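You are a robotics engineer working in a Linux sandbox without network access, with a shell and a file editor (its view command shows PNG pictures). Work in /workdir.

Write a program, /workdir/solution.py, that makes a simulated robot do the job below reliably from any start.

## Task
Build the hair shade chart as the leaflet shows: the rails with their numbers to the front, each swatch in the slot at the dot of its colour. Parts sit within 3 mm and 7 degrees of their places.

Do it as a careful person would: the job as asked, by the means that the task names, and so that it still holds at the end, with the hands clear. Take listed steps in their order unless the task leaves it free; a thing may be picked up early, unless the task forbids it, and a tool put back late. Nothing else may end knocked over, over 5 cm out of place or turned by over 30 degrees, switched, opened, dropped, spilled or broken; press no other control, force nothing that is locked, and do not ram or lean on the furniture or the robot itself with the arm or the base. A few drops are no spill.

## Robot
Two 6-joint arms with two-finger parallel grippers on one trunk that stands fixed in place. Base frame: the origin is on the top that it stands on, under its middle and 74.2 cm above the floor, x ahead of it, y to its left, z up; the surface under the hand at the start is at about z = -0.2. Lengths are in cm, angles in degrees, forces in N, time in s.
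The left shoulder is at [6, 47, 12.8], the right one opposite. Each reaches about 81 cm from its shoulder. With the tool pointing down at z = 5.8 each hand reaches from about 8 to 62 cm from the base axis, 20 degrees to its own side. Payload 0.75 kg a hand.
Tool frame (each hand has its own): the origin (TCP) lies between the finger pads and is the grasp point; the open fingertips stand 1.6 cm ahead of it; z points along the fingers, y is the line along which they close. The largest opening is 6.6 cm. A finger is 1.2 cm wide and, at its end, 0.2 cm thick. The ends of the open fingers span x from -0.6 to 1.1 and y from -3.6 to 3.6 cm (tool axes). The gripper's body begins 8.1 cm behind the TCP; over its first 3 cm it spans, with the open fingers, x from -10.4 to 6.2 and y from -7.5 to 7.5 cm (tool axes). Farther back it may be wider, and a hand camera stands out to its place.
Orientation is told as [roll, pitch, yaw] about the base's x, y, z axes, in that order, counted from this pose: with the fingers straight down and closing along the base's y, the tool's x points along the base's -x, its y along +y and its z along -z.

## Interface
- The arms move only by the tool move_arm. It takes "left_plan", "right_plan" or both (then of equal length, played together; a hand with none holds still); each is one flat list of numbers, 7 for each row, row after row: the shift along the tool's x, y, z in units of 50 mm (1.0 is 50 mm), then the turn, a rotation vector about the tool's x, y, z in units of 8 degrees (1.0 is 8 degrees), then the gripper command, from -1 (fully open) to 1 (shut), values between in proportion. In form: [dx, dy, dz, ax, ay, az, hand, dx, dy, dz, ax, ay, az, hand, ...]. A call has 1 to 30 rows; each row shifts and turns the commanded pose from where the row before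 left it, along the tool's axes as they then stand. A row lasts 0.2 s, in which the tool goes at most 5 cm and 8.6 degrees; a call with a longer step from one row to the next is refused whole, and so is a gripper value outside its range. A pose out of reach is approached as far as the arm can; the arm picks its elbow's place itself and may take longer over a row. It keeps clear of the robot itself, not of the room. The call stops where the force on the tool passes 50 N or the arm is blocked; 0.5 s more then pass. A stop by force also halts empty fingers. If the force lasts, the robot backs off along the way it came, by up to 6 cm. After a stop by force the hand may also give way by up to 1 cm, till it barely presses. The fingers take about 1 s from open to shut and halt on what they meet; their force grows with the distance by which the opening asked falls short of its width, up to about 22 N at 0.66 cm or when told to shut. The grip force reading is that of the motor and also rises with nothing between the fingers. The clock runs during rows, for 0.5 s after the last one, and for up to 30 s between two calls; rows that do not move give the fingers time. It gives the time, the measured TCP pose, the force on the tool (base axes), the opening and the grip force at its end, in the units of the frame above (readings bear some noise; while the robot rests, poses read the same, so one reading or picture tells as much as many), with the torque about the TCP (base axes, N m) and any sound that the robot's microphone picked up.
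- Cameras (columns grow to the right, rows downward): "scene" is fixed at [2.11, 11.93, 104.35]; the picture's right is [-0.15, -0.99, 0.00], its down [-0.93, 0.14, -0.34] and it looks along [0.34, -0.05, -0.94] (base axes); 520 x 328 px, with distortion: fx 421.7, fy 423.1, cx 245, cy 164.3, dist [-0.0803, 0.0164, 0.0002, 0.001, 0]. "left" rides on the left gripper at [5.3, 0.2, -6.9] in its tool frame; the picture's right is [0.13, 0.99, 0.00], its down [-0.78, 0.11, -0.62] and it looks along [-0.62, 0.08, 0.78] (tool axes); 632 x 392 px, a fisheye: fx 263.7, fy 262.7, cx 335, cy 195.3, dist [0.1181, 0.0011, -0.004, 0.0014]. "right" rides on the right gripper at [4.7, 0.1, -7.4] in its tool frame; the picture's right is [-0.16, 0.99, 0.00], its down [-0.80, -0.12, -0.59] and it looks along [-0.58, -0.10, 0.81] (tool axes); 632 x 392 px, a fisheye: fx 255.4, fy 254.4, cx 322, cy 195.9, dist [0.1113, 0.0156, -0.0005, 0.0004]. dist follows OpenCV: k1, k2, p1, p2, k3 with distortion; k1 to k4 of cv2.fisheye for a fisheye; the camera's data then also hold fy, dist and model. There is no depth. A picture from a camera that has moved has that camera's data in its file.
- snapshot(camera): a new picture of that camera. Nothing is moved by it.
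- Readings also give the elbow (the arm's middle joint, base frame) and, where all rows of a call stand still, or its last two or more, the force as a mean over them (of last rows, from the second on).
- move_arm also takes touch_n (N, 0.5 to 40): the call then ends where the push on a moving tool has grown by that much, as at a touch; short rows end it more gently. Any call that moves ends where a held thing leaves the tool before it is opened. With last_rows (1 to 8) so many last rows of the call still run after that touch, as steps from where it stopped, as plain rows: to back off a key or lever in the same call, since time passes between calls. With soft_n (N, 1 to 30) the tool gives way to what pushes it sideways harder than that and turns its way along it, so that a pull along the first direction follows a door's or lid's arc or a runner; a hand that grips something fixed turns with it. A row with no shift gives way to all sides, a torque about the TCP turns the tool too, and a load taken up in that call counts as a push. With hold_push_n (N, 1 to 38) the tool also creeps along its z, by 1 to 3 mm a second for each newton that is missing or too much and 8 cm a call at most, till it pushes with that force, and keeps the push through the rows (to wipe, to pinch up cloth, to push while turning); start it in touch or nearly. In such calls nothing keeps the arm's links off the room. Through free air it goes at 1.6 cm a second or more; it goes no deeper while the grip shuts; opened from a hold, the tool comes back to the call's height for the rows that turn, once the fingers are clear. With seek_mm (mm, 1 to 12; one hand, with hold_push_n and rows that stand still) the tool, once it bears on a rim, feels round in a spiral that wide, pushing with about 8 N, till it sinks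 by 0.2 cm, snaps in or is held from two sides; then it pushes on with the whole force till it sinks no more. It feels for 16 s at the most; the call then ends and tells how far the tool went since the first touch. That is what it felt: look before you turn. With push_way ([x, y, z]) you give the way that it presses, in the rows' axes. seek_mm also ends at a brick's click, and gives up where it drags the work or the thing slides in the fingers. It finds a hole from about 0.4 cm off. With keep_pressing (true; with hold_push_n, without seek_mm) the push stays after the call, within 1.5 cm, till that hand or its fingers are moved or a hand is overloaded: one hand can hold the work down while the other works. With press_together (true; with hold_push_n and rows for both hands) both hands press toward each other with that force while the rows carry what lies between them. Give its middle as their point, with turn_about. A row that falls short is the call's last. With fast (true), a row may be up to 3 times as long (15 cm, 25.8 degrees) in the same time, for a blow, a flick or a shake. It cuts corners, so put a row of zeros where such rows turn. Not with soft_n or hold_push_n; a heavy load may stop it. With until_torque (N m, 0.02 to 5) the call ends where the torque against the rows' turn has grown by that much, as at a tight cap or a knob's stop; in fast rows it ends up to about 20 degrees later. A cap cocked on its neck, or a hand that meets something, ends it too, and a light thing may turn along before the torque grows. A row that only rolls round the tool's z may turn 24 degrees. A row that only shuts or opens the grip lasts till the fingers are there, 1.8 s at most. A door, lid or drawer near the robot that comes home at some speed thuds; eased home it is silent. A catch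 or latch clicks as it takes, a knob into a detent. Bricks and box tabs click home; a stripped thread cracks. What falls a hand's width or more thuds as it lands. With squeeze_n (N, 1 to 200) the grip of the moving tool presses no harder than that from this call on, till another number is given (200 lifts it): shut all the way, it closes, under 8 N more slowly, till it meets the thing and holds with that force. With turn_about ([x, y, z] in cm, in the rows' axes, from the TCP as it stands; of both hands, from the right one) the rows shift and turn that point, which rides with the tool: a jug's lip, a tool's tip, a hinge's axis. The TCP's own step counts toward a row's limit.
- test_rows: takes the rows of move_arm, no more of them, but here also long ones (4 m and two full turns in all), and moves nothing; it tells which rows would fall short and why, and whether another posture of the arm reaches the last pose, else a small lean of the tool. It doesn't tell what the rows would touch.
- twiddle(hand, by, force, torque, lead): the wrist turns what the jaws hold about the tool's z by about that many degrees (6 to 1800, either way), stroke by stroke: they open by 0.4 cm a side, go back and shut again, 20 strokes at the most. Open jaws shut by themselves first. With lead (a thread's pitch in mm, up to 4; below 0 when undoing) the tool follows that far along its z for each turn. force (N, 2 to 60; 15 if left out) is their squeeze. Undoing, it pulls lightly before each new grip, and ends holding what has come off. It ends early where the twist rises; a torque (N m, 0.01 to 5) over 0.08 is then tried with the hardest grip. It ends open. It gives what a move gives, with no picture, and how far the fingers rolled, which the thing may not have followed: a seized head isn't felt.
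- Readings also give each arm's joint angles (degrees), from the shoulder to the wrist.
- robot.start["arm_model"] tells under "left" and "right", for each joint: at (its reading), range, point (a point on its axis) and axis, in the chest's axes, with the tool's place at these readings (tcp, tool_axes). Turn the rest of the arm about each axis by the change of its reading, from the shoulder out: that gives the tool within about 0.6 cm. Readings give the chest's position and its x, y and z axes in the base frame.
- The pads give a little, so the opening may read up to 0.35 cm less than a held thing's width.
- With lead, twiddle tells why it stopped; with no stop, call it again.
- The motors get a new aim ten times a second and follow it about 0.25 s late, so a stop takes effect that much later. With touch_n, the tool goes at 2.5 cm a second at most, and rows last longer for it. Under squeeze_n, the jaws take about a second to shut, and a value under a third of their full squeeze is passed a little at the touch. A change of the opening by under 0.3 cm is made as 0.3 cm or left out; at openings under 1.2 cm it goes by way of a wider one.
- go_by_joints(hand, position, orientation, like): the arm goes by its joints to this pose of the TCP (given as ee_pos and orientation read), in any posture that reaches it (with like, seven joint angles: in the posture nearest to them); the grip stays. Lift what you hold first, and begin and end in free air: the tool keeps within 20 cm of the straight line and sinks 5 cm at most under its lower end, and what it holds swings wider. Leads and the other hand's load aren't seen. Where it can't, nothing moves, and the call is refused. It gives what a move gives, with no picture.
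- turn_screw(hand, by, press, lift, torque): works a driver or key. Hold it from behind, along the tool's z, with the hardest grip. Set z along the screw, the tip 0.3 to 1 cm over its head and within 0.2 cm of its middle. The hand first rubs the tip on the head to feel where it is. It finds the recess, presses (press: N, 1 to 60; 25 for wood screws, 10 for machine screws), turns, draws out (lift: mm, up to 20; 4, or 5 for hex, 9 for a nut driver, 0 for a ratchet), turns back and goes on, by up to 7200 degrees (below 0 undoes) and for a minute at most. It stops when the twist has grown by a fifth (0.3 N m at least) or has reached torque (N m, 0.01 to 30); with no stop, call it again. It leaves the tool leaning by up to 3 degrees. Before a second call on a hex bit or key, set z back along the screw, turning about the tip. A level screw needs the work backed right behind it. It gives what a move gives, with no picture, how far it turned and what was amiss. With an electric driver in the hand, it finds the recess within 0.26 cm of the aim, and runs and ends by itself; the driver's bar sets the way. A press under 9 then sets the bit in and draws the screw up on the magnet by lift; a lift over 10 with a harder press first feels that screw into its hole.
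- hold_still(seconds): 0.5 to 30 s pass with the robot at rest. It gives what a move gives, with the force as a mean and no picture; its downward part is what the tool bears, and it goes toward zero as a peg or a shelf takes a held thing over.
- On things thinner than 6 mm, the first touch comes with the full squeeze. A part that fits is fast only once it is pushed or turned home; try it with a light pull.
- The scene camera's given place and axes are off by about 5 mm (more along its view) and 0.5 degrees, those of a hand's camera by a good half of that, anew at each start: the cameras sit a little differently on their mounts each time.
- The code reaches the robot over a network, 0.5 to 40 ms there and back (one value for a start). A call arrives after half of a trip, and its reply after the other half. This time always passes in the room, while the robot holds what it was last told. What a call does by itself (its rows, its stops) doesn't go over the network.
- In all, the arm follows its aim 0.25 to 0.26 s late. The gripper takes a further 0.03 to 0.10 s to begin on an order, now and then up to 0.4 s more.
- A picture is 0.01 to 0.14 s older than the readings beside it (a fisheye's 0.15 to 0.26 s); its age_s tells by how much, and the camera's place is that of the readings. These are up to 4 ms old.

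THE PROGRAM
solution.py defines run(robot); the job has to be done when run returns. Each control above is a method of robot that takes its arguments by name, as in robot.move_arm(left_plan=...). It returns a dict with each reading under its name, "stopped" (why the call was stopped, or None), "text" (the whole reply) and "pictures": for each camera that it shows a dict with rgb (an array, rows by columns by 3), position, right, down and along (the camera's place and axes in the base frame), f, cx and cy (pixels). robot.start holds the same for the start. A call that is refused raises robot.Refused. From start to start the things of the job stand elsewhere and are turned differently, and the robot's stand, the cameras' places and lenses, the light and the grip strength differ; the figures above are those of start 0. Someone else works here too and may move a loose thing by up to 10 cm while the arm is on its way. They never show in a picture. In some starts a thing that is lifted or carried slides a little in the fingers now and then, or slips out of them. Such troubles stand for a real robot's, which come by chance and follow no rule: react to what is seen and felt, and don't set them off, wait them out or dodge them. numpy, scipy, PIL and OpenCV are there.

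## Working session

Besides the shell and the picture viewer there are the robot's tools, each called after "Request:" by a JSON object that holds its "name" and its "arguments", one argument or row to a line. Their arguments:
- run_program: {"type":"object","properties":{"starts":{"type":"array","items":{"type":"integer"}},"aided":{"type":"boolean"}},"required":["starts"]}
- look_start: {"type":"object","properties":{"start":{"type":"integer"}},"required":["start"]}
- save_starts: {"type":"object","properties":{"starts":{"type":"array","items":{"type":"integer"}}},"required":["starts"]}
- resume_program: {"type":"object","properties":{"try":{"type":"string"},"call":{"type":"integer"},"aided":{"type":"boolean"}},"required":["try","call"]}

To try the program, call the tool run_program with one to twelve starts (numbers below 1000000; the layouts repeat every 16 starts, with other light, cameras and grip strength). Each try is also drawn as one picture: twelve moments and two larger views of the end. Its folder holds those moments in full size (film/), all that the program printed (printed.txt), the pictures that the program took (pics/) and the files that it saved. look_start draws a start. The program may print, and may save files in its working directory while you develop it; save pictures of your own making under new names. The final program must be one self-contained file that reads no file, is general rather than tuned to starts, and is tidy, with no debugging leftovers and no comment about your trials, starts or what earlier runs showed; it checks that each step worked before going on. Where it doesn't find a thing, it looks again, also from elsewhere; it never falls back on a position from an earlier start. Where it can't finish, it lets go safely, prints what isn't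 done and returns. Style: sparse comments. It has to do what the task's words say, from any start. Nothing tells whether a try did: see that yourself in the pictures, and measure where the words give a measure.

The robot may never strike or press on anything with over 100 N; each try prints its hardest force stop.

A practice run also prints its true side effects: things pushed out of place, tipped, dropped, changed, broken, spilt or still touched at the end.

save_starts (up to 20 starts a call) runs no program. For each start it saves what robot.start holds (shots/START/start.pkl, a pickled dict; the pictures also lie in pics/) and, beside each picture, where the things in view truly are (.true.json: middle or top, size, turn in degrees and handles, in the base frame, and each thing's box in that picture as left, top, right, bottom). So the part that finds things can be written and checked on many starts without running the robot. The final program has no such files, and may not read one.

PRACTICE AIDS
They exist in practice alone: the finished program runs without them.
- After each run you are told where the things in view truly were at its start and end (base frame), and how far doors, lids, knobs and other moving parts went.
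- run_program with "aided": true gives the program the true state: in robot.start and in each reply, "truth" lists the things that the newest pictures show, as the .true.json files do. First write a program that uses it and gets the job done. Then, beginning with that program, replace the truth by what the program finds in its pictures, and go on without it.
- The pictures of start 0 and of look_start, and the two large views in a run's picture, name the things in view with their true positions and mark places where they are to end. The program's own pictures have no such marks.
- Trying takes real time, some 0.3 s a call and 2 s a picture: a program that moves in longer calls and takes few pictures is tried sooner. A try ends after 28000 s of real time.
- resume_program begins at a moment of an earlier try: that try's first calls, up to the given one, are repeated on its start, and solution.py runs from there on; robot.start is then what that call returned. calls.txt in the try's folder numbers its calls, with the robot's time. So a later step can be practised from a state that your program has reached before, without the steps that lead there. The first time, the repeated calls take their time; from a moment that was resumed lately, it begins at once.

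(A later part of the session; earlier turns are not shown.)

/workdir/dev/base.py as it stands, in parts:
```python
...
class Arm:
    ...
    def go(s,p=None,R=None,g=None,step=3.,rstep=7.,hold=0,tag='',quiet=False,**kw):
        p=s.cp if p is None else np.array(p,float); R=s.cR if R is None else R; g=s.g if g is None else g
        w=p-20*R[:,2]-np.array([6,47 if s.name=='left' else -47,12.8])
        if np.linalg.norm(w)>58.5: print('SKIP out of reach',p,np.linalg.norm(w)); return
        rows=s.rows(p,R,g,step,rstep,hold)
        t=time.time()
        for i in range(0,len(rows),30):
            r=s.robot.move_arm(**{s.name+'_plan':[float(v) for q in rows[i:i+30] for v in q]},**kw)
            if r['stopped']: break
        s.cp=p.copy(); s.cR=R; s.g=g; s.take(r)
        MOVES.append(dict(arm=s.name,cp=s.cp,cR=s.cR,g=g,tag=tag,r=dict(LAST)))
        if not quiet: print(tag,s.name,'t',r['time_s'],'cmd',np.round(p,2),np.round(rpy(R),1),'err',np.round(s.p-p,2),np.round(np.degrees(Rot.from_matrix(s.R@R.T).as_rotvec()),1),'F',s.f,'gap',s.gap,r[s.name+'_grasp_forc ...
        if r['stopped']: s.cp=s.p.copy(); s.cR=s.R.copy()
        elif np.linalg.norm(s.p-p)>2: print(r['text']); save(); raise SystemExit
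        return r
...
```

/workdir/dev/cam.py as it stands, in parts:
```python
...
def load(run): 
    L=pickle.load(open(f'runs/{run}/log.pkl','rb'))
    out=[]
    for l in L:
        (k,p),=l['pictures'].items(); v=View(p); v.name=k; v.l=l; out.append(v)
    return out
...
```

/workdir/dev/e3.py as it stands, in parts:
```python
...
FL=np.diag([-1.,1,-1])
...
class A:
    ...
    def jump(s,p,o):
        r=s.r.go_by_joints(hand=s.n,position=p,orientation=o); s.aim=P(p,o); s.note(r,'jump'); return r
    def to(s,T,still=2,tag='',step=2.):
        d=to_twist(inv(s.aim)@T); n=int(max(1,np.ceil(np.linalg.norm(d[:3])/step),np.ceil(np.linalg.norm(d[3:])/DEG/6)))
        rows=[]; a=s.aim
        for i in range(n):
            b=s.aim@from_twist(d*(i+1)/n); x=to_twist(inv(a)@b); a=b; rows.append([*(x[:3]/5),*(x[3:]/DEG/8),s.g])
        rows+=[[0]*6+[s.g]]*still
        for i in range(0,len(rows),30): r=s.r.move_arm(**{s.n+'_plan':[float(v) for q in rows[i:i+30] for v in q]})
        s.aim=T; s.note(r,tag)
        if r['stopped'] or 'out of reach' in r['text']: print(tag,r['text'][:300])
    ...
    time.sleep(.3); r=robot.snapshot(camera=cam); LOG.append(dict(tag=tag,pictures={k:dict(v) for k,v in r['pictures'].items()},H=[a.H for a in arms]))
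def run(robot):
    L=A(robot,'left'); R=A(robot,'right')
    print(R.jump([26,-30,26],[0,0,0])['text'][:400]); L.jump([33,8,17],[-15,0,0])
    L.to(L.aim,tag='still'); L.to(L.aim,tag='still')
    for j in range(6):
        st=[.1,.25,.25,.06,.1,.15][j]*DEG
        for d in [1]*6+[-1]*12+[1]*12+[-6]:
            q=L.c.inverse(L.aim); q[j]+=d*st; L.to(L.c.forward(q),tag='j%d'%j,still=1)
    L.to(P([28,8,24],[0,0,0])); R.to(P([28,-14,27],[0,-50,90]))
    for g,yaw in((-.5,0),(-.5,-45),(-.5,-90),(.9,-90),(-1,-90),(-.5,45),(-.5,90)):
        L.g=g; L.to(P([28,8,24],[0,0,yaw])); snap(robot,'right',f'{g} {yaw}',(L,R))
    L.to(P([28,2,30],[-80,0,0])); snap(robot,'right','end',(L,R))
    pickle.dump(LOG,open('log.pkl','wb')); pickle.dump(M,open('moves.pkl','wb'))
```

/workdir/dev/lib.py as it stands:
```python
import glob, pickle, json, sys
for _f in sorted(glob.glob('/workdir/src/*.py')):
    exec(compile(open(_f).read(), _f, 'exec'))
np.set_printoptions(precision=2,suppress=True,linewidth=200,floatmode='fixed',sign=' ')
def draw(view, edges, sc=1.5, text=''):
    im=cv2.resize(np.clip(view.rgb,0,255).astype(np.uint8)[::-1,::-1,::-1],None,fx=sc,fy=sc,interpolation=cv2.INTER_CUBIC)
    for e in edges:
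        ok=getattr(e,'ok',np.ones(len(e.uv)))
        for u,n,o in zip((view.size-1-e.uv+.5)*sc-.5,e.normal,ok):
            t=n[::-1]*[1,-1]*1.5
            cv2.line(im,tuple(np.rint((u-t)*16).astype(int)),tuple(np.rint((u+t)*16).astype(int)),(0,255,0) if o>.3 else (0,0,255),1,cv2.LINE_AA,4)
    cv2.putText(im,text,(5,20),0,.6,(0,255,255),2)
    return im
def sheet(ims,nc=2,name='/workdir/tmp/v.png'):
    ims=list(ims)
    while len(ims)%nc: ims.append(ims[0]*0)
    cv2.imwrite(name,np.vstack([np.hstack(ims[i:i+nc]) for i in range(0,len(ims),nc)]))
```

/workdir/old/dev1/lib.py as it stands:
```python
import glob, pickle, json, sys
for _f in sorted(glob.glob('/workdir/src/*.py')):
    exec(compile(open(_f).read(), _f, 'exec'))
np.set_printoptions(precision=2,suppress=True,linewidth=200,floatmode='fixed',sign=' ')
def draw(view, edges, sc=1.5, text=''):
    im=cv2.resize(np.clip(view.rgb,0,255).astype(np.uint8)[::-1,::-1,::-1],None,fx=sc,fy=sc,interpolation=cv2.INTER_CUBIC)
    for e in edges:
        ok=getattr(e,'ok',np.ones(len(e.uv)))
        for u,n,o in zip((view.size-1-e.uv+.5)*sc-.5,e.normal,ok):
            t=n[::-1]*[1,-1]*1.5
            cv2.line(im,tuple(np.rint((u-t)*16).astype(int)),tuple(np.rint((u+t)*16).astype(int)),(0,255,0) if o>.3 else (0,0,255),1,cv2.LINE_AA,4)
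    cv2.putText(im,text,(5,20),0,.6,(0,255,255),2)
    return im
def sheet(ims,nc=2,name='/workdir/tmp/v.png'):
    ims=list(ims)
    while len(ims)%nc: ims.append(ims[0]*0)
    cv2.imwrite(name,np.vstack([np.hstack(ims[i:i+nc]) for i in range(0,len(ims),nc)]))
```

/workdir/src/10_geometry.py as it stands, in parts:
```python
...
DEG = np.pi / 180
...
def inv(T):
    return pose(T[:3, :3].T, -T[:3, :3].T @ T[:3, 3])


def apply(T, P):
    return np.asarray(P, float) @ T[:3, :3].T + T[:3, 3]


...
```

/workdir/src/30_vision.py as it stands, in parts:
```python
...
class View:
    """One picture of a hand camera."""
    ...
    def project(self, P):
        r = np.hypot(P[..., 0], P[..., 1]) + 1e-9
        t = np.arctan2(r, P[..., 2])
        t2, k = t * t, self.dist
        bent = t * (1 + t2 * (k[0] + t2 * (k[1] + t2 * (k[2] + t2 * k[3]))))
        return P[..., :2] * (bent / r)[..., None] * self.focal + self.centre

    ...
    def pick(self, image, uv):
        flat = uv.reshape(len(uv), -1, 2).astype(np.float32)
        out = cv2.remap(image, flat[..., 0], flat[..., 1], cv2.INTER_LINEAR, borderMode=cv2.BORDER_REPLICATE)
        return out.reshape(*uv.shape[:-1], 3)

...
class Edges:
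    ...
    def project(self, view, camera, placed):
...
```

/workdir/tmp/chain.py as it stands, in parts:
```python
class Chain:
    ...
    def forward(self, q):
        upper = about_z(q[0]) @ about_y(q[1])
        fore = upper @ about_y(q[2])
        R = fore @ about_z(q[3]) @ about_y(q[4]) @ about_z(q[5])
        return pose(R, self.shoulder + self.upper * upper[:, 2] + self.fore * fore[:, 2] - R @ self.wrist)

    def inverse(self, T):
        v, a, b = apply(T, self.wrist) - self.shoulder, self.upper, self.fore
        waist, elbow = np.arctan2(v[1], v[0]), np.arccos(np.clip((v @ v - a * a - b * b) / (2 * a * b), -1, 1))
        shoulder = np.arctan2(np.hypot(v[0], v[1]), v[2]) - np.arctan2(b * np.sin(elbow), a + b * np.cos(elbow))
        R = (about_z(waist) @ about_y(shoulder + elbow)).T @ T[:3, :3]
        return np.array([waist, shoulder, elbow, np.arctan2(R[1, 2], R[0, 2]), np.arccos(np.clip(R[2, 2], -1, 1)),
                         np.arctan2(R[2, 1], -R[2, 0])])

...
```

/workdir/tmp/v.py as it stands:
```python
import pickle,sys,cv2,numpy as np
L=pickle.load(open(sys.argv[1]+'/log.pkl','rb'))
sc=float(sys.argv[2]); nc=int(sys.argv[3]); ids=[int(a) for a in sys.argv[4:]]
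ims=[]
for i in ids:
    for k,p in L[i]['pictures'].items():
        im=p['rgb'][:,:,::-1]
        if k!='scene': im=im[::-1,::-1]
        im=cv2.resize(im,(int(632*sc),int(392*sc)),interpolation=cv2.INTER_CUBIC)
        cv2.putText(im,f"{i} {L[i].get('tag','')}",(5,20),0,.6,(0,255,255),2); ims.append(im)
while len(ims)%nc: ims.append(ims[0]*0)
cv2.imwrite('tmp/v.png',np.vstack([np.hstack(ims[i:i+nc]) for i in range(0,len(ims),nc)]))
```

Request:
{"name": "run_program", "arguments": {
  "starts": [3,17]
}}

```text
start 3: the program ran to its end; ended at 208 s after 208 calls; force stops 0; side effects: none; picture: runs/005_start3/film.png
truly, at the start (base frame, cm): header sign middle [36.7, 26.9, 5.1], turned 102.0 degrees; natural shade rail middle [31.2, 24.8, 0.9], turned 93.0 degrees; hair swatch middle [37.3, -28.6, 3.4], turned 102.0 degrees; hair swatch middle [30.4, -34.7, 3.4], turned -78.0 degrees; hair swatch middle [35.3, -19.8, 3.4], turned 102.0 degrees; hair swatch middle [28.5, -25.9, 3.4], turned -78.0 degrees; hair swatch middle [39.2, -37.5, 3.4], turned 102.0 degrees; warm shade rail middle [22.9, 23.8, 0.9], turned 102.0 degrees; hair swatch middle [44.7, -36.0, 3.4], turned 108.0 degrees; hair swatch middle [44.1, -22.5, 3.4], turned -78.0 degrees; hair swatch middle [29.4, -30.3, 3.4], turned -78.0 degrees; hair swatch middle [31.4, -39.2, 3.4], turned -78.0 degrees; hair swatch middle [46.1, -31.3, 3.4], turned -79.0 degrees; cool shade rail middle [16.4, 22.4, 0.9], turned -78.0 degrees; hair swatch middle [36.3, -24.2, 3.4], turned 102.0 degrees; hair swatch middle [27.5, -21.5, 3.4], turned -78.0 degrees
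truly, at the end (base frame, cm): header sign middle [36.7, 26.9, 5.1], turned 102.0 degrees; natural shade rail middle [31.2, 24.8, 0.9], turned 93.0 degrees; hair swatch middle [37.3, -28.6, 3.4], turned 102.0 degrees; hair swatch middle [30.4, -34.7, 3.4], turned -78.0 degrees; hair swatch middle [35.3, -19.8, 3.4], turned 102.0 degrees; hair swatch middle [28.5, -25.9, 3.4], turned -78.0 degrees; hair swatch middle [39.2, -37.5, 3.4], turned 102.0 degrees; warm shade rail middle [22.9, 23.8, 0.9], turned 102.0 degrees; hair swatch middle [44.7, -36.0, 3.4], turned 108.0 degrees; hair swatch middle [44.1, -22.5, 3.4], turned -78.0 degrees; hair swatch middle [29.4, -30.3, 3.4], turned -78.0 degrees; hair swatch middle [31.4, -39.2, 3.4], turned -78.0 degrees; hair swatch middle [46.1, -31.3, 3.4], turned -79.0 degrees; cool shade rail middle [16.4, 22.4, 0.9], turned -78.0 degrees; hair swatch middle [36.3, -24.2, 3.4], turned 102.0 degrees; hair swatch middle [27.5, -21.5, 3.4], turned -78.0 degrees
time_s: 1.2
left_ee_pos: [34.86, 5.37, 22.61]
left_orientation: [0.9, 0.7, -0.4]
left_wrist_force: [1.2, -2.6, 1.2]
left_ft_torque: [0.05, 0.0, -0.02]
left_finger_gap: 6.59
left_grasp_force: 0.0
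left_joint angles: [55.2, 35.9, 0.0, 36.8, 0.1, 108.5, 54.8]
left_elbow: [18.78, 28.61, 33.6]
right_ee_pos: [26.19, -30.08, 25.56]
right_orientation: [-0.7, 0.8, 0.0]
right_wrist_force: [1.7, 1.1, 1.6]
rig

start 17: the program ran to its end; ended at 208 s after 208 calls; force stops 0; side effects: none; picture: runs/005_start17/film.png
truly, at the start (base frame, cm): header sign middle [43.7, 38.6, 5.3], turned 96.0 degrees; natural shade rail middle [37.5, 38.1, 0.9], turned 106.0 degrees; hair swatch middle [37.5, -18.3, 3.5], turned 96.0 degrees; hair swatch middle [29.7, -23.7, 3.5], turned -84.0 degrees; hair swatch middle [40.5, -25.5, 3.5], turned -110.0 degrees; hair swatch middle [28.8, -14.4, 3.5], turned -84.0 degrees; hair swatch middle [45.2, -12.8, 3.5], turned 96.0 degrees; warm shade rail middle [30.4, 37.5, 0.9], turned 98.0 degrees; hair swatch middle [48.6, -25.6, 3.5], turned 89.0 degrees; hair swatch middle [37.9, -22.9, 3.5], turned -84.0 degrees; hair swatch middle [29.2, -19.0, 3.5], turned -84.0 degrees; hair swatch middle [30.1, -28.3, 3.5], turned -84.0 degrees; hair swatch middle [36.6, -9.0, 3.5], turned 96.0 degrees; cool shade rail middle [22.4, 36.6, 0.9], turned -84.0 degrees; hair swatch middle [46.1, -22.1, 3.5], turned -84.0 degrees; hair swatch middle [28.3, -9.8, 3.5], turned -84.0 degrees
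truly, at the end (base frame, cm): header sign middle [43.7, 38.6, 5.3], turned 96.0 degrees; natural shade rail middle [37.5, 38.1, 0.9], turned 106.0 degrees; hair swatch middle [37.5, -18.3, 3.5], turned 96.0 degrees; hair swatch middle [29.7, -23.7, 3.5], turned -84.0 degrees; hair swatch middle [40.5, -25.5, 3.5], turned -110.0 degrees; hair swatch middle [28.8, -14.4, 3.5], turned -84.0 degrees; hair swatch middle [45.2, -12.8, 3.5], turned 96.0 degrees; warm shade rail middle [30.4, 37.5, 0.9], turned 98.0 degrees; hair swatch middle [48.6, -25.6, 3.5], turned 89.0 degrees; hair swatch middle [37.9, -22.9, 3.5], turned -84.0 degrees; hair swatch middle [29.2, -19.0, 3.5], turned -84.0 degrees; hair swatch middle [30.1, -28.3, 3.5], turned -84.0 degrees; hair swatch middle [36.6, -9.0, 3.5], turned 96.0 degrees; cool shade rail middle [22.4, 36.6, 0.9], turned -84.0 degrees; hair swatch middle [46.1, -22.1, 3.5], turned -84.0 degrees; hair swatch middle [28.3, -9.8, 3.5], turned -84.0 degrees
time_s: 1.2
left_ee_pos: [33.46, 11.06, 22.69]
left_orientation: [1.0, 0.8, -0.5]
left_wrist_force: [0.7, -0.4, -0.3]
left_ft_torque: [0.01, 0.01, 0.02]
left_finger_gap: 6.6
left_grasp_force: 0.0
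left_joint angles: [52.6, 20.2, 0.0, 62.7, 0.1, 98.5, 52.1]
left_elbow: [15.7, 34.3, 38.9]
right_ee_pos: [26.12, -29.74, 25.6]
right_orientation: [-0.6, 0.5, 0.3]
right_wrist_force: [1.3, 1.2, 0.5]
right_
```

```bash
cd /workdir && export OMP_NUM_THREADS=1 && cat > tmp/b4.py <<'E'
import pickle,numpy as np
np.set_printoptions(linewidth=250,suppress=True)
for run in('005_start3','005_start17'):
    M=pickle.load(open(f'runs/{run}/moves.pkl','rb'))
    for m in M[:4]: print(m['tag'],np.round(np.degrees(m['qc']-m['q']),2))
    for j in range(6):
        ms=[m for m in M if m['tag']=='j%d'%j]
        q=np.degrees([m['q'] for m in ms]); c=np.degrees([m['qc'] for m in ms])
        print(j,'lead',np.round((c-q)[:,j]*100).astype(int),'others range',np.round(np.ptp(q,axis=0),2))
    print(np.round([m['r']['left_wrist_force'][2] for m in M if m['tag']=='j1'],1))
E
python3 tmp/b4.py; python3 tmp/v.py runs/005_start3 1.0 3 0 1 2 3 4 5 6 7
```

```text
jump [ 0.38 -0.8  -0.15  0.02 -0.12  0.39]
jump [ 0.24 -1.79 -0.06 -0.09 -0.39  0.31]
still [ 0.26 -1.74 -0.15 -0.11 -0.33  0.42]
still [ 0.26 -1.74 -0.15 -0.11 -0.33  0.42]
0 lead [ 18  28  24  31  41  37  27  16   6 -10 -19 -29 -28 -32 -23 -18 -28 -31 -21  -8   2  14  24  28  32  33  37  38  31  32 -32] others range [0.66 0.08 0.16 0.29 0.46 0.37]
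1 lead [-146 -113  -97  -73  -52  -22  -49  -74  -97 -124 -150 -174 -177 -158 -162 -178 -157 -181 -156 -127 -100  -78  -55  -34  -42  -21  -21  -15  -20  -34 -167] others range [0.15 1.59 0.49 0.32 0.89 0.26]
2 lead [ -42  -25  -32  -51  -49  -47  -76  -54  -80 -100  -91 -109  -93 -110 -112  -77  -99  -91  -64  -43  -60  -35  -30  -41   -9  -43  -59  -32  -23  -21  -81] others range [0.14 0.24 2.61 0.43 0.8  0.36]
3 lead [-19 -13  -9  -3   3   9   3  -3  -9 -15 -21 -27 -33 -39 -45 -29 -44 -42 -37 -31 -25 -19 -13  -7  -1   5  11  17  23  25 -11] others range [0.05 0.1  0.16 0.22 0.46 0.25]
4 lead [ 20 -11  -1   7 -25 -14 -25 -38 -48 -74  -8 -18 -21 -31 -47 -57 -67   5  19  29  36  36  52 -53 -43 -33 -23  -2   8  18 -37] others range [0.08 0.1  0.43 0.26 1.63 0.25]
5 lead [ 28  40  55  70  33  48  33  18  10  -5 -20 -35 -34 -49 -35 -50 -24 -40 -24  -9   6  23  31  46  61  74  49  64  68  83  -8] others range [0.04 0.09 0.14 0.36 0.42 0.95]
[ 0.1  0.8 -0.1 -0.1  0.3  1.5  0.3 -0.4  0.   0.3 -0.7 -1.5  0.  -0.1 -0.1 -1.1 -0.1 -1.1 -1.1  0.8 -1.4  0.1 -1.  -0.1  0.   0.7  0.   0.9  0.6  0.4 -1.6]
jump [-0.36 -0.92  0.05  0.13  0.1  -0.05]
jump [ 0.26 -1.93  0.19 -0.16 -0.45  0.25]
still [ 0.28 -1.93  0.21 -0.17 -0.46  0.27]
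still [ 0.28 -1.93  0.21 -0.17 -0.46  0.27]
0 lead [ 16  25  22  21  31  26  16   6  -4 -13 -19 -30 -40 -36 -31 -44 -44 -34 -26 -16  -6   5  14  24  21  19   9  24  31  28 -33] others range [0.6  0.26 0.44 0.4  0.46 0.47]
1 lead [-135 -111  -84  -63  -37  -17  -38  -60  -84 -111 -134 -163 -176 -170 -197 -167 -189 -161 -143 -112  -87  -61  -41  -49  -22  -31  -35  -36  -32  -60 -173] others range [0.11 1.99 0.2  0.48 0.73 0.37]
2 lead [ -19  -21   -1  -11  -23    1  -24  -54  -74 -100  -81  -92 -108 -115  -93 -117 -129 -119  -99  -75  -44  -25  -11    9  -37  -26  -11  -29   -5  -14 -117] others range [0.09 0.37 1.95 0.34 0.73 0.21]
3 lead [-10   3  -7 -15  -9  -3  -9 -15 -14 -20 -26 -32 -43 -49 -55 -15 -21 -27 -21 -15  -9  -3   3  -5   1   7  13  19 -17 -11 -49] others range [0.12 0.1  0.47 0.58 0.41 0.17]
4 lead [ -7  -8   2  12  -7   3  -7 -33 -26 -46 -24 -32 -42 -21 -31 -41 -28 -38 -28 -11  -1   9  -4   6  15  25 -32 -22 -20 -10 -55] others range [0.08 0.08 0.28 0.12 1.02 0.22]
5 lead [ 41  18  33  48  64  19  20   5 -10 -30   4  -9 -24   1 -14 -29  -6 -19  -4  11  26  33  48  42   6  21  28  43  58  73 -24] others range [0.05 0.08 0.16 0.5  0.68 1.42]
[ 0.2 -0.1  0.9  0.5  0.1  0.6  0.1 -0.4 -0.8 -1.  -0.2  0.7 -1.6 -1.2 -0.9 -0.5 -0.4  0.8 -0.7 -1.5 -0.6 -0.2  0.4  0.5  1.1  1.  -0.4  0.2  0.2 -0.7 -0.1]
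```

View /workdir/tmp/v.png

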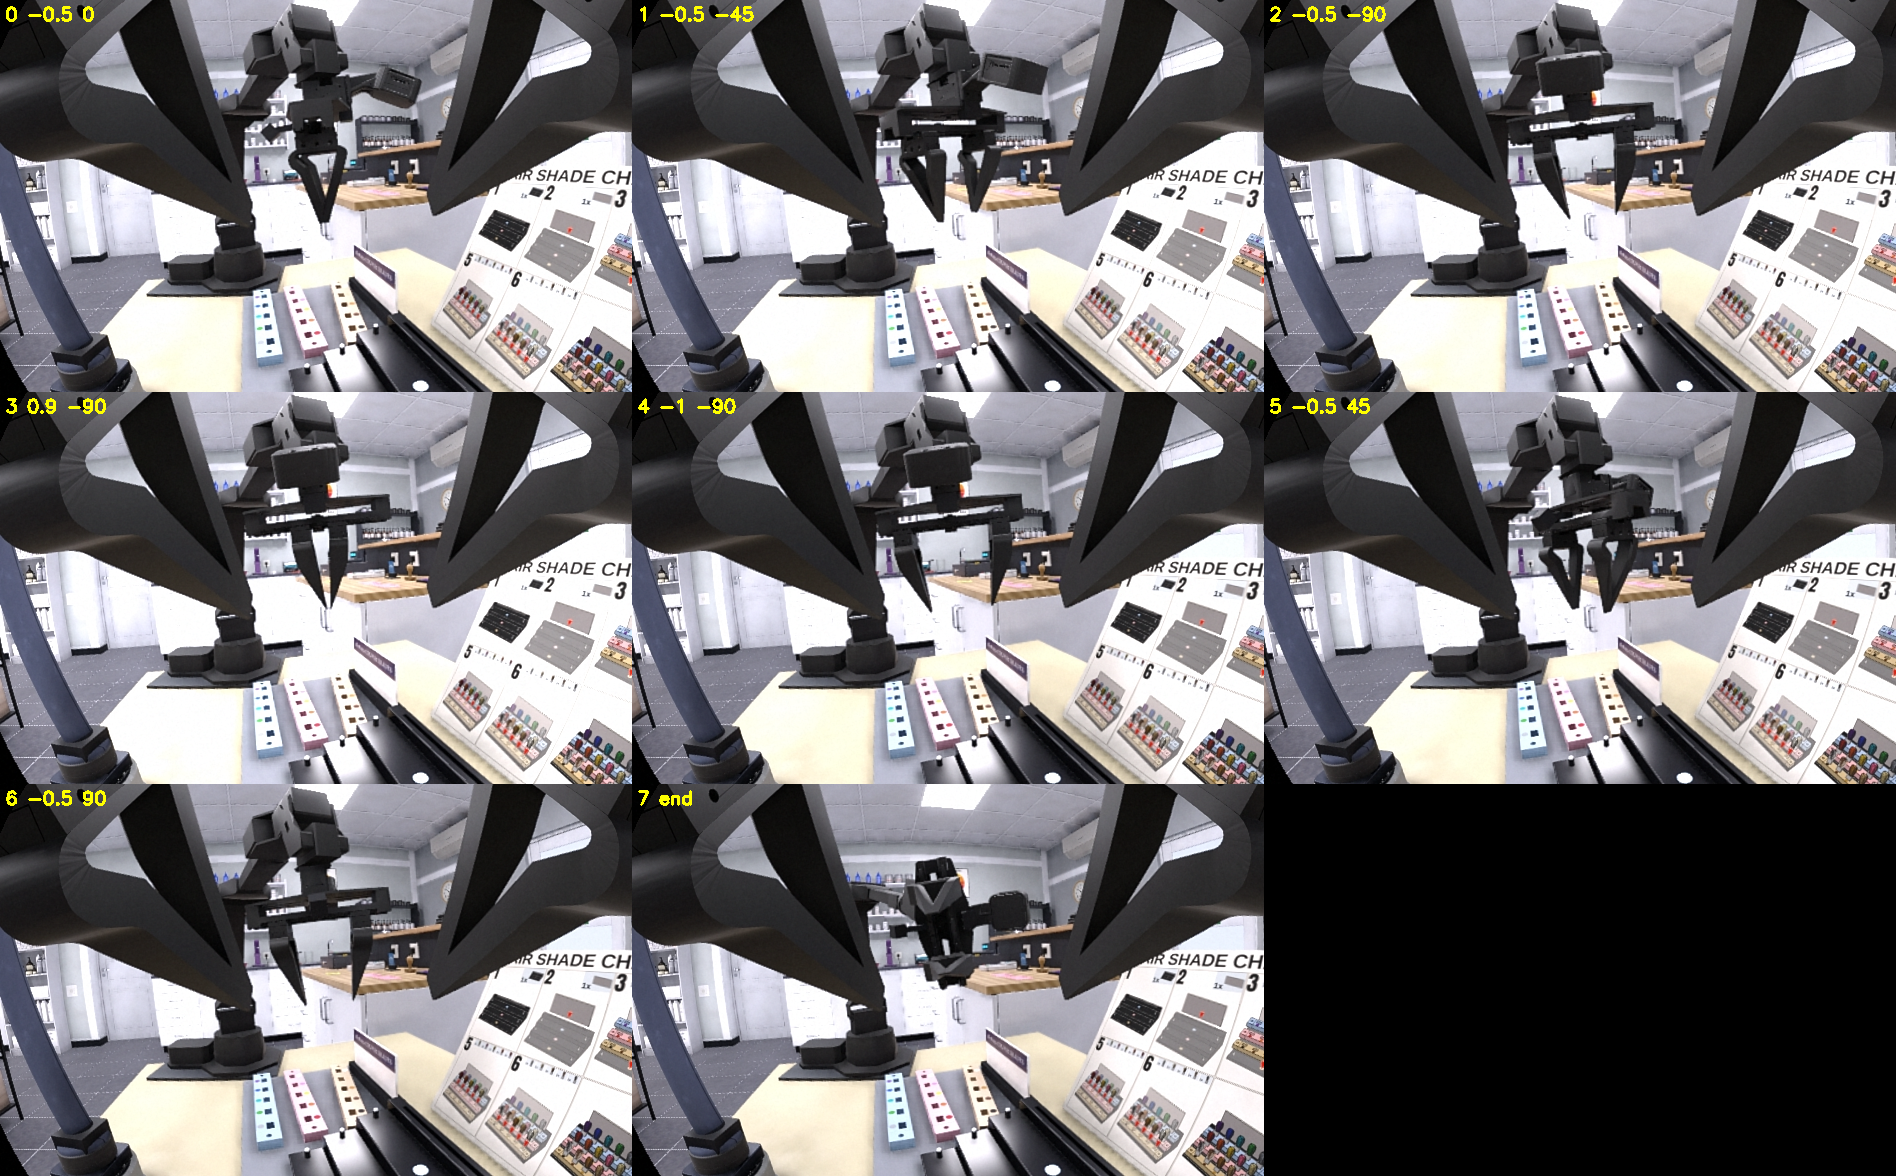

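```bash
cd /workdir && export OMP_NUM_THREADS=1 && cat > tmp/b4.py <<'E'
import pickle,numpy as np
np.set_printoptions(linewidth=250,suppress=True)
I=lambda v:' '.join('%4d'%x for x in np.round(np.array(v)*100))
for run in('005_start3',):
    M=pickle.load(open(f'runs/{run}/moves.pkl','rb'))
    for a,m in zip(M,M[1:]):
        if m['tag'] in('j0','j4','j1'): print(m['tag'],'%.1f'%(m['r']['time_s']-a['r']['time_s']),'dq',I(np.degrees(m['q']-a['q'])),'| lead',I(np.degrees(m['qc']-m['q'])),'| dp',I((m['H']-a['H'])[:3,3]))
    print([m for m in M if m['tag']=='j3'][5]['r']['text'][-500:])
E
python3 tmp/b4.py
```

```text
j0 0.9 dq   19   -1    3  -12   -5   32 | lead   18 -173  -18    1  -28   11 | dp   10    6    0
j0 1.0 dq    0    0    0    0    0    0 | lead   28 -173  -18    1  -28   11 | dp    0    0    0
j0 0.9 dq   13    1   -1   -1    1    3 | lead   24 -174  -17    1  -29    7 | dp    9    6    0
j0 0.9 dq    4   -1    6   15  -31    6 | lead   31 -173  -23  -14    2    1 | dp   12   -1   -2
j0 0.9 dq    0    0    0    0    0    0 | lead   41 -173  -23  -14    2    1 | dp    0    0    0
j0 0.9 dq   14    3   -7    1    2   -7 | lead   37 -177  -16  -15    0    8 | dp   11    5    1
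j0 1.0 dq    0    0   -1    0    2    0 | lead   27 -176  -14  -16   -2    8 | dp    0    0    1
j0 0.9 dq    1   -1    4    0   -2    1 | lead   16 -175  -18  -15    1    7 | dp    0    1   -1
j0 0.9 dq    0    0    0    0    0    0 | lead    6 -175  -18  -15    1    7 | dp    0    0    0
j0 0.9 dq    6    2   -4   -4   33   13 | lead  -10 -177  -14  -11  -32   -6 | dp   -3    9   -1
j0 0.9 dq   -1   -1    2    0   -1   -1 | lead  -19 -176  -16  -11  -31   -5 | dp   -1    0    0
j0 1.0 dq    0    0    0    0    0    0 | lead  -29 -176  -16  -11  -31   -5 | dp    0    0    0
j0 0.9 dq  -11   -7   14    4  -24  -19 | lead  -28 -169  -29  -15   -7   14 | dp   -5   -6   -1
j0 0.9 dq   -6    0   -1    9   -7   -6 | lead  -32 -170  -28  -24    0   21 | dp    0   -3    0
j0 0.9 dq  -19    2   -5   -2    5   11 | lead  -23 -172  -23  -22   -5   10 | dp  -13  -10    1
j0 0.9 dq  -15    0    1    1   -1   -5 | lead  -18 -172  -24  -23   -4   15 | dp  -10   -7    0
j0 0.9 dq    0    0    0    0    0    0 | lead  -28 -172  -24  -23   -4   15 | dp    0    0    0
j0 1.0 dq   -7    2   -5    5   39   -4 | lead  -31 -174  -18  -28  -43   19 | dp  -11    6   -1
j0 0.9 dq    0    0    0    0    0    0 | lead  -21 -174  -18  -28  -43   19 | dp    0    0    0
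j0 0.9 dq   -3    4   -5  -12  -28    3 | lead   -8 -178  -13  -15  -15   15 | dp    3  -13    2
j0 0.9 dq   -1   -4    8   -5  -13   -8 | lead    2 -173  -21  -10   -2   23 | dp   -1   -2    0
j0 0.9 dq   -1   -1    2    0   -1   -1 | lead   14 -172  -22  -10   -1   24 | dp   -1    0    0
j0 1.0 dq    0    3   -4   -2    3   10 | lead   24 -175  -19   -9   -4   14 | dp    0   -1    0
j0 0.9 dq    5    2   -2   -3    3   16 | lead   28 -176  -16   -6   -8   -1 | dp    3    2    0
j0 0.9 dq    7    0   -2   -1    3    6 | lead   32 -176  -14   -5  -11   -8 | dp    4    3    1
j0 0.9 dq    9   -3    9    7    2   -2 | lead   33 -173  -23  -12  -12   -5 | dp    5    9   -3
j0 0.9 dq    6    2   -3   -1    2    6 | lead   37 -175  -20  -11  -14  -11 | dp    4    2    0
j0 1.0 dq    9   -2    5    1  -17    2 | lead   38 -173  -25  -12    2  -13 | dp    9    2    0
j0 0.9 dq   16    1   -6    1    4   -5 | lead   31 -174  -19  -13   -2   -8 | dp   12    7    2
j0 0.9 dq    9   -2    4   -2   26   -4 | lead   32 -172  -23  -11  -27   -4 | dp   -1   12   -2
j0 0.9 dq    4   -1   -4   15   -7    3 | lead  -32 -171  -19  -26  -21   -7 | dp    9    2    3
j1 0.9 dq    3   -1   12   -8  -18    7 | lead  -35 -146  -31  -18   -2  -14 | dp    1   -1   -5
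j1 0.9 dq   -6   -7   30    9  -31  -13 | lead  -28 -113  -61  -27   29   -1 | dp   -3    1  -10
j1 1.0 dq   -9    9  -10  -13   -2   -7 | lead  -20  -97  -51  -14   31    6 | dp   -6  -11   -1
j1 0.9 dq    5    1    1   -1   -1    5 | lead  -24  -73  -52  -13   32    1 | dp    3    2   -1
j1 0.9 dq   -1    3    2   -3   36   -6 | lead  -24  -52  -54  -10   -4    7 | dp  -10    9   -6
j1 0.9 dq   -1   -5   -2    2  -22    2 | lead  -22  -22  -53  -13   18    5 | dp    5   -6    6
j1 0.9 dq    3    3   -3   -9   21    2 | lead  -26  -49  -49   -4   -4    3 | dp   -4    4   -1
j1 1.0 dq   -3   -1    3    4   35    1 | lead  -22  -74  -52   -8  -39    2 | dp  -10    9   -3
j1 0.9 dq    3   -2    1   -4  -36   -1 | lead  -26  -97  -53   -4   -3    3 | dp    9   -8    3
j1 0.9 dq    0    3   -4    0    1    0 | lead  -26 -124  -49   -4   -4    3 | dp    1   -1    0
j1 0.9 dq    2    0    0    7    8   -1 | lead  -27 -150  -49  -10  -11    4 | dp    1    4   -1
j1 0.9 dq   -4   -1    1   15    0   -6 | lead  -24 -174  -50  -26  -12   10 | dp    1    2   -1
j1 1.0 dq    1  -22    3  -20   -3    4 | lead  -24 -177  -53   -6   -8    6 | dp   -5   -3   18
j1 0.9 dq    4  -44    6   -9  -33   10 | lead  -28 -158  -59    3   25   -4 | dp    5   -5   35
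j1 0.9 dq   -3  -21    6    2    1   -4 | lead  -25 -162  -65    1   24    0 | dp   -4    2   14
j1 0.9 dq    4   -9   -7   -3   46    7 | lead  -29 -178  -57    4  -22   -7 | dp   -7   11    9
j1 0.9 dq   -1  -46    2    0  -34    4 | lead  -28 -157  -59    4   11  -12 | dp    5   -6   39
j1 0.9 dq    1   -1   -2   -1   17   -2 | lead  -29 -181  -57    5   -6  -10 | dp   -3    4    1
j1 1.0 dq   -4    0    0    9   -7   -4 | lead  -25 -156  -57   -4    1   -5 | dp    1   -2    0
j1 0.9 dq    2   -4   17   -5  -49    1 | lead  -27 -127  -74    1   50   -6 | dp    7   -7   -3
j1 0.9 dq   -1   -2    7    1   74   -3 | lead  -27 -100  -80    0  -24   -3 | dp  -19   21   -7
j1 0.9 dq   -1    3   -6    1  -10    1 | lead  -26  -78  -74   -1  -13   -4 | dp    4   -5    2
j1 0.9 dq    4    3    2    7  -10    4 | lead  -29  -55  -76   -8   -3   -9 | dp    6    1   -3
j1 0.9 dq   -1    4    0    2   -6  -11 | lead  -28  -34  -76  -10    3    3 | dp    1   -2   -3
j1 1.0 dq   -8   33    0   -3    8   -9 | lead  -20  -42  -75   -7   -6   12 | dp   -7   -4  -27
j1 0.9 dq    3    4    1  -10  -11   17 | lead  -23  -21  -77    3    5   -5 | dp    2   -3   -3
j1 0.9 dq    3   25   -3    5  -13    5 | lead  -26  -21  -73   -2   18  -10 | dp    8   -3  -18
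j1 0.9 dq   -2   19    2   -2   -7    0 | lead  -24  -15  -75   -1   25  -10 | dp    0   -3  -16
j1 0.9 dq    2   31   -6   -3    4    2 | lead  -26  -20  -70    3   21  -12 | dp    2   -2  -22
j1 1.0 dq   -2   38   -3    3   14   -4 | lead  -24  -34  -67    0    7   -8 | dp   -2    1  -31
j1 0.9 dq   -2  -17   11   21   28  -10 | lead  -22 -167  -78  -21  -21    2 | dp   -6   15    5
j4 0.9 dq    0    0    0    0    0    0 | lead  -13 -140  -78  -11   20   -5 | dp    0    0    0
j4 0.9 dq    5    8   -6   -4   41    0 | lead  -19 -148  -72   -8  -11   -5 | dp   -5   10   -5
j4 0.9 dq    0    0    0    0    0    0 | lead  -19 -148  -72   -8   -1   -5 | dp    0    0    0
j4 0.9 dq    0    0   -1    0    2    0 | lead  -19 -147  -71   -8    7   -5 | dp    0    0    1
j4 0.9 dq   -4   -3   -3    5   43   -2 | lead  -14 -144  -68  -13  -25   -3 | dp  -11    9    2
j4 1.0 dq    0    0    1    0   -2    0 | lead  -14 -144  -70  -12  -14   -3 | dp    0    0   -1
j4 0.9 dq    0    0   -1    0    2    0 | lead  -14 -144  -68  -13  -25   -3 | dp    0    0    1
j4 0.9 dq   -1    1   -4    0    2   -1 | lead  -13 -145  -64  -13  -38   -2 | dp    0   -1    1
j4 0.9 dq    0    0    0    0    0    0 | lead  -13 -145  -64  -13  -48   -2 | dp    0    0    0
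j4 0.9 dq   -1   -1  -15    1   16   -4 | lead  -12 -144  -49  -14  -74    2 | dp    0   -1    9
j4 1.0 dq    4    1   -3   -2  -76    6 | lead  -17 -145  -46  -12   -8   -4 | dp   21  -19    5
j4 0.9 dq    0    0    0    0    0    0 | lead  -17 -145  -46  -12  -18   -4 | dp    0    0    0
j4 0.9 dq    3    0   -1   -7   -7    5 | lead  -20 -145  -45   -5  -21   -9 | dp    2   -2    1
j4 0.9 dq    0    0    0    0    0    0 | lead  -20 -145  -45   -5  -31   -9 | dp    0    0    0
j4 0.9 dq   -4   -1    3    8    6   -6 | lead  -16 -144  -47  -12  -47   -3 | dp   -3    2   -1
j4 1.0 dq    0    0    0    0    0    0 | lead  -16 -144  -47  -12  -57   -3 | dp    0    0    0
j4 0.9 dq    0    0    0    0    0    0 | lead  -16 -144  -47  -12  -67   -3 | dp    0    0    0
j4 0.9 dq    0    3   -7   -8  -82    4 | lead  -16 -147  -40   -5    5   -7 | dp   19  -25    7
j4 0.9 dq    1   -4    8    0   -4    1 | lead  -16 -143  -48   -4   19   -8 | dp   -1    2   -1
j4 0.9 dq    0    0    0    0    0    0 | lead  -16 -143  -48   -4   29   -8 | dp    0    0    0
j4 0.9 dq    3    4    8   -2    3    3 | lead  -19 -147  -56   -2   36  -11 | dp   -1    4   -8
j4 1.0 dq   -3    2   -5    8   10   -6 | lead  -16 -149  -51  -10   36   -5 | dp   -1    1    0
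j4 0.9 dq    1   -4    9    0   -5    2 | lead  -17 -146  -60  -10   52   -7 | dp   -1    2   -2
j4 0.9 dq    1   -2  -14   10  115  -19 | lead  -18 -143  -46  -19  -53   12 | dp  -20   27    3
j4 0.9 dq    1   -2    2    0   -1    1 | lead  -18 -142  -48  -19  -43   11 | dp    0    1    0
j4 0.9 dq    0    0    0    0    0    0 | lead  -18 -142  -48  -19  -33   11 | dp    0    0    0
j4 1.0 dq    0    0    0    0    0    0 | lead  -18 -142  -48  -19  -23   11 | dp    0    0    0
j4 0.9 dq   -1    6   -9    1  -11    1 | lead  -18 -148  -39  -20   -2   10 | dp    5   -6    1
j4 0.9 dq   -3   -4    4    1    0   -3 | lead  -15 -144  -43  -21    8   13 | dp   -3    0    1
j4 0.9 dq    0    0    0    0    0    0 | lead  -15 -144  -43  -21   18   13 | dp    0    0    0
j4 0.9 dq    1    7   -8    8   -5    1 | lead  -16 -150  -35  -28  -37   13 | dp    6   -2   -1
9.6, 71.1, 49.2]
left_elbow: [14.9, 35.89, 39.91]
right_ee_pos: [26.17, -30.1, 25.52]
right_orientation: [-0.7, 0.8, 0.0]
right_wrist_force: [1.9, 1.1, 2.0]
right_ft_torque: [-0.08, 0.01, 0.04]
right_finger_gap: 6.59
right_grasp_force: 0.0
right_joint angles: [40.0, -17.2, 0.0, 102.9, 0.0, 95.5, 39.9]
right_elbow: [3.49, -49.1, 43.18]
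left joints allow a turn about the tool's z of: [220.0, -120.0]
chest position: [-0.0, 0.01, 12.79]
chest axes: [[1.0, 0.0, 0.0], [0.0, 1.0, 0.0], [0.0, 0.0, 1.0]]
```

```bash
cd /workdir && python3 - <<'E'
s=open('dev/e3.py').read()
s=s[:s.index('def run')].replace("step=2.):","step=2.,**kw):").replace("for v in q]})","for v in q]},**kw)")
s+='''def run(robot):
    L=A(robot,'left'); R=A(robot,'right')
    R.jump([26,-30,26],[0,0,0])
    for mode,kw in (('touch',dict(touch_n=30)),('soft',dict(soft_n=30)),('fast',dict(fast=True)),('joints',None)):
        L.jump([33,8,17],[-15,0,0])
        for j,st,seq in ((4,.1,[1]*6+[-1]*10+[1]*4),(1,.25,[1]*10+[-1]*2)):
            for d in seq:
                q=L.c.inverse(L.aim); q[j]+=d*st*DEG; T=L.c.forward(q)
                if kw: L.to(T,tag=mode+str(j),still=1,**kw)
                else: L.jump([float(v) for v in T[:3,3]],[float(v) for v in Rotation.from_matrix(T[:3,:3]@FL).as_euler('xyz',degrees=True)]); M[-1]['tag']=mode+str(j)
    pickle.dump(M,open('moves.pkl','wb'))
'''
open('dev/e4.py','w').write(s)
E
cat src/10_geometry.py tmp/chain.py dev/e4.py > solution.py
cat > tmp/b4.py <<'E'
import pickle,numpy as np,sys
I=lambda v:' '.join('%d'%x for x in np.round(np.array(v)*100))
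M=pickle.load(open(f'runs/{sys.argv[1]}/moves.pkl','rb'))
for tag in dict.fromkeys(m['tag'] for m in M):
    ms=[m for m in M if m['tag']==tag]; e=np.degrees([m['qc']-m['q'] for m in ms])
    print(tag,'dt %.1f'%np.median(np.diff([m['r']['time_s'] for m in ms])))
    for j in (1,2,3,4): print('  ',j,I(e[:,j]))
E
```

```text
(no output)
```

Request:
{"name": "run_program", "arguments": {
  "starts": [3]
}}

```text
start 3: the program ran to its end; ended at 116 s after 133 calls; force stops 0; side effects: none; picture: runs/006_start3/film.png
truly, at the start (base frame, cm): header sign middle [36.7, 26.9, 5.1], turned 102.0 degrees; natural shade rail middle [31.2, 24.8, 0.9], turned 93.0 degrees; hair swatch middle [37.3, -28.6, 3.4], turned 102.0 degrees; hair swatch middle [30.4, -34.7, 3.4], turned -78.0 degrees; hair swatch middle [35.3, -19.8, 3.4], turned 102.0 degrees; hair swatch middle [28.5, -25.9, 3.4], turned -78.0 degrees; hair swatch middle [39.2, -37.5, 3.4], turned 102.0 degrees; warm shade rail middle [22.9, 23.8, 0.9], turned 102.0 degrees; hair swatch middle [44.7, -36.0, 3.4], turned 108.0 degrees; hair swatch middle [44.1, -22.5, 3.4], turned -78.0 degrees; hair swatch middle [29.4, -30.3, 3.4], turned -78.0 degrees; hair swatch middle [31.4, -39.2, 3.4], turned -78.0 degrees; hair swatch middle [46.1, -31.3, 3.4], turned -79.0 degrees; cool shade rail middle [16.4, 22.4, 0.9], turned -78.0 degrees; hair swatch middle [36.3, -24.2, 3.4], turned 102.0 degrees; hair swatch middle [27.5, -21.5, 3.4], turned -78.0 degrees
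truly, at the end (base frame, cm): header sign middle [36.7, 26.9, 5.1], turned 102.0 degrees; natural shade rail middle [31.2, 24.8, 0.9], turned 93.0 degrees; hair swatch middle [37.3, -28.6, 3.4], turned 102.0 degrees; hair swatch middle [30.4, -34.7, 3.4], turned -78.0 degrees; hair swatch middle [35.3, -19.8, 3.4], turned 102.0 degrees; hair swatch middle [28.5, -25.9, 3.4], turned -78.0 degrees; hair swatch middle [39.2, -37.5, 3.4], turned 102.0 degrees; warm shade rail middle [22.9, 23.8, 0.9], turned 102.0 degrees; hair swatch middle [44.7, -36.0, 3.4], turned 108.0 degrees; hair swatch middle [44.1, -22.5, 3.4], turned -78.0 degrees; hair swatch middle [29.4, -30.3, 3.4], turned -78.0 degrees; hair swatch middle [31.4, -39.2, 3.4], turned -78.0 degrees; hair swatch middle [46.1, -31.3, 3.4], turned -79.0 degrees; cool shade rail middle [16.4, 22.4, 0.9], turned -78.0 degrees; hair swatch middle [36.3, -24.2, 3.4], turned 102.0 degrees; hair swatch middle [27.5, -21.5, 3.4], turned -78.0 degrees
```

```bash
cd /workdir && python3 tmp/b4.py 006_start3
```

```text
jump dt 30.1
   1 -80 -179 -198 -179 -194
   2 -15 -6 -32 -48 -53
   3 2 -9 7 -23 -12
   4 -12 -39 -34 -25 -39
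touch4 dt 0.9
   1 -174 -174 -174 -175 -175 -175 -175 -175 -176 -176 -176 -172 -169 -169 -173 -174 -174 -168 -167 -167
   2 -15 -15 -34 -30 -30 -30 -30 -30 -28 -28 -28 -36 -38 -38 -31 -27 -27 -31 -33 -33
   3 -11 -11 -7 -5 -5 -5 -5 -5 3 3 3 1 1 1 2 -25 -25 -26 -22 -22
   4 -23 -13 13 -7 3 13 3 -7 -25 -35 -45 -24 -34 -44 -59 -23 -13 10 -11 -1
touch1 dt 0.9
   1 -142 -115 -92 -65 -51 -39 -33 -22 -47 -49 -79 -101
   2 -31 -35 -39 -43 -36 -25 -35 -33 -26 -39 -32 -34
   3 -22 -23 -14 -8 3 0 -25 -16 12 -10 -16 -9
   4 -2 14 -13 10 -21 -3 8 13 -4 -27 -64 -43
soft4 dt 0.9
   1 -198 -175 -175 -175 -163 -161 -161 -161 -161 -158 -157 -157 -160 -161 -161 -161 -161 -161 -161 -161
   2 -32 -33 -33 -33 -46 -47 -47 -47 -48 -53 -54 -54 -47 -44 -44 -44 -44 -44 -44 -44
   3 7 12 12 12 16 9 9 9 17 -25 -27 -27 1 1 1 1 1 1 1 1
   4 -24 -13 -3 7 -12 -10 -20 -30 -47 7 -1 -11 -9 -19 -29 -39 -29 -19 -9 1
soft1 dt 0.9
   1 -131 -106 -81 -60 -35 -49 -31 -18 -13 -28 -49 -76
   2 -53 -56 -54 -47 -46 -47 -47 -47 -51 -46 -57 -56
   3 1 7 9 1 0 -21 -23 -14 -5 -22 -20 -13
   4 3 28 -2 -12 2 -19 2 -6 12 9 -11 -3
fast4 dt 0.9
   1 -174 -174 -156 -159 -159 -160 -160 -159 -159 -159 -159 -161 -161 -161 -161 -159 -158 -157 -157 -153
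   2 -51 -51 -61 -56 -56 -54 -54 -56 -56 -56 -56 -46 -46 -46 -46 -58 -60 -57 -57 -61
   3 -31 -31 -24 -24 -24 -24 -24 -24 -24 -24 -24 -3 -3 -3 -3 -1 8 8 8 0
   4 -10 0 10 4 14 23 13 4 -6 -16 -26 -22 -32 -42 -52 13 17 23 33 22
fast1 dt 0.9
   1 -131 -101 -79 -55 -58 -37 -32 -17 -15 -35 -65 -88
   2 -57 -63 -60 -56 -56 -56 -58 -58 -63 -54 -48 -56
   3 8 -20 -4 -12 1 1 11 -4 -15 -11 -8 -10
   4 14 26 -1 3 -32 -28 -14 -4 -5 -11 -55 -21
joints4 dt 0.7
   1 -194 -184 -159 -159 -159 -157 -155 -155 -164 -158 -158 -158 -158 -158 -157 -157 -157 -157 -158 -158
   2 -54 -59 -53 -53 -53 -59 -61 -61 -38 -42 -42 -42 -42 -42 -42 -42 -42 -42 -40 -40
   3 -12 -5 -9 -9 -9 -12 -12 -12 -7 -4 -4 -4 -4 -4 -4 -4 -4 -4 -4 -4
   4 -28 -17 -8 2 12 -12 -22 -32 -33 5 -5 -15 -25 -35 -46 -56 -46 -36 -27 -17
joints1 dt 0.7
   1 -132 -104 -83 -56 -39 -39 -21 -38 -21 -14 -50 -72
   2 -45 -55 -41 -44 -46 -41 -51 -49 -45 -50 -43 -53
   3 -6 18 -4 -5 3 6 13 -10 -10 -2 1 2
   4 15 3 -15 0 3 -5 6 0 5 22 10 -11
```

```bash
cd /workdir && export OMP_NUM_THREADS=1 && cat > tmp/b5.py <<'E'
exec(open('/workdir/dev/lib.py').read())
L=pickle.load(open('runs/005_start3/log.pkl','rb')); ims=[]
for i,ax,off in((0,0,-1.5),(3,1,0.),(6,1,0.7)):
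    l=L[i]; v=View(l['pictures']['right']); H=l['H'][0]
    u,w=np.meshgrid(np.arange(-12,10,1/30),np.arange(-22,5,1/30))
    P=np.zeros(u.shape+(3,)); P[...,ax]=u; P[...,2]=w; P[...,1-ax]=off
    im=np.clip(v.pick(v.rgb,v.project(apply(inv(v.read)@H,P)))/255,0,1)**.6*255; im=im.astype(np.uint8)[...,::-1].copy()
    for k in range(-12,10):
        for m in range(-22,5): cv2.circle(im,((k+12)*30,(m+22)*30),2 if k%5==0 or m%5==0 else 1,(0,0,255) if k==0 or m==0 else (0,200,0),-1)
    ims.append(im)
sheet(ims,3)
E
python3 tmp/b5.py
```

```text
(no output)
```

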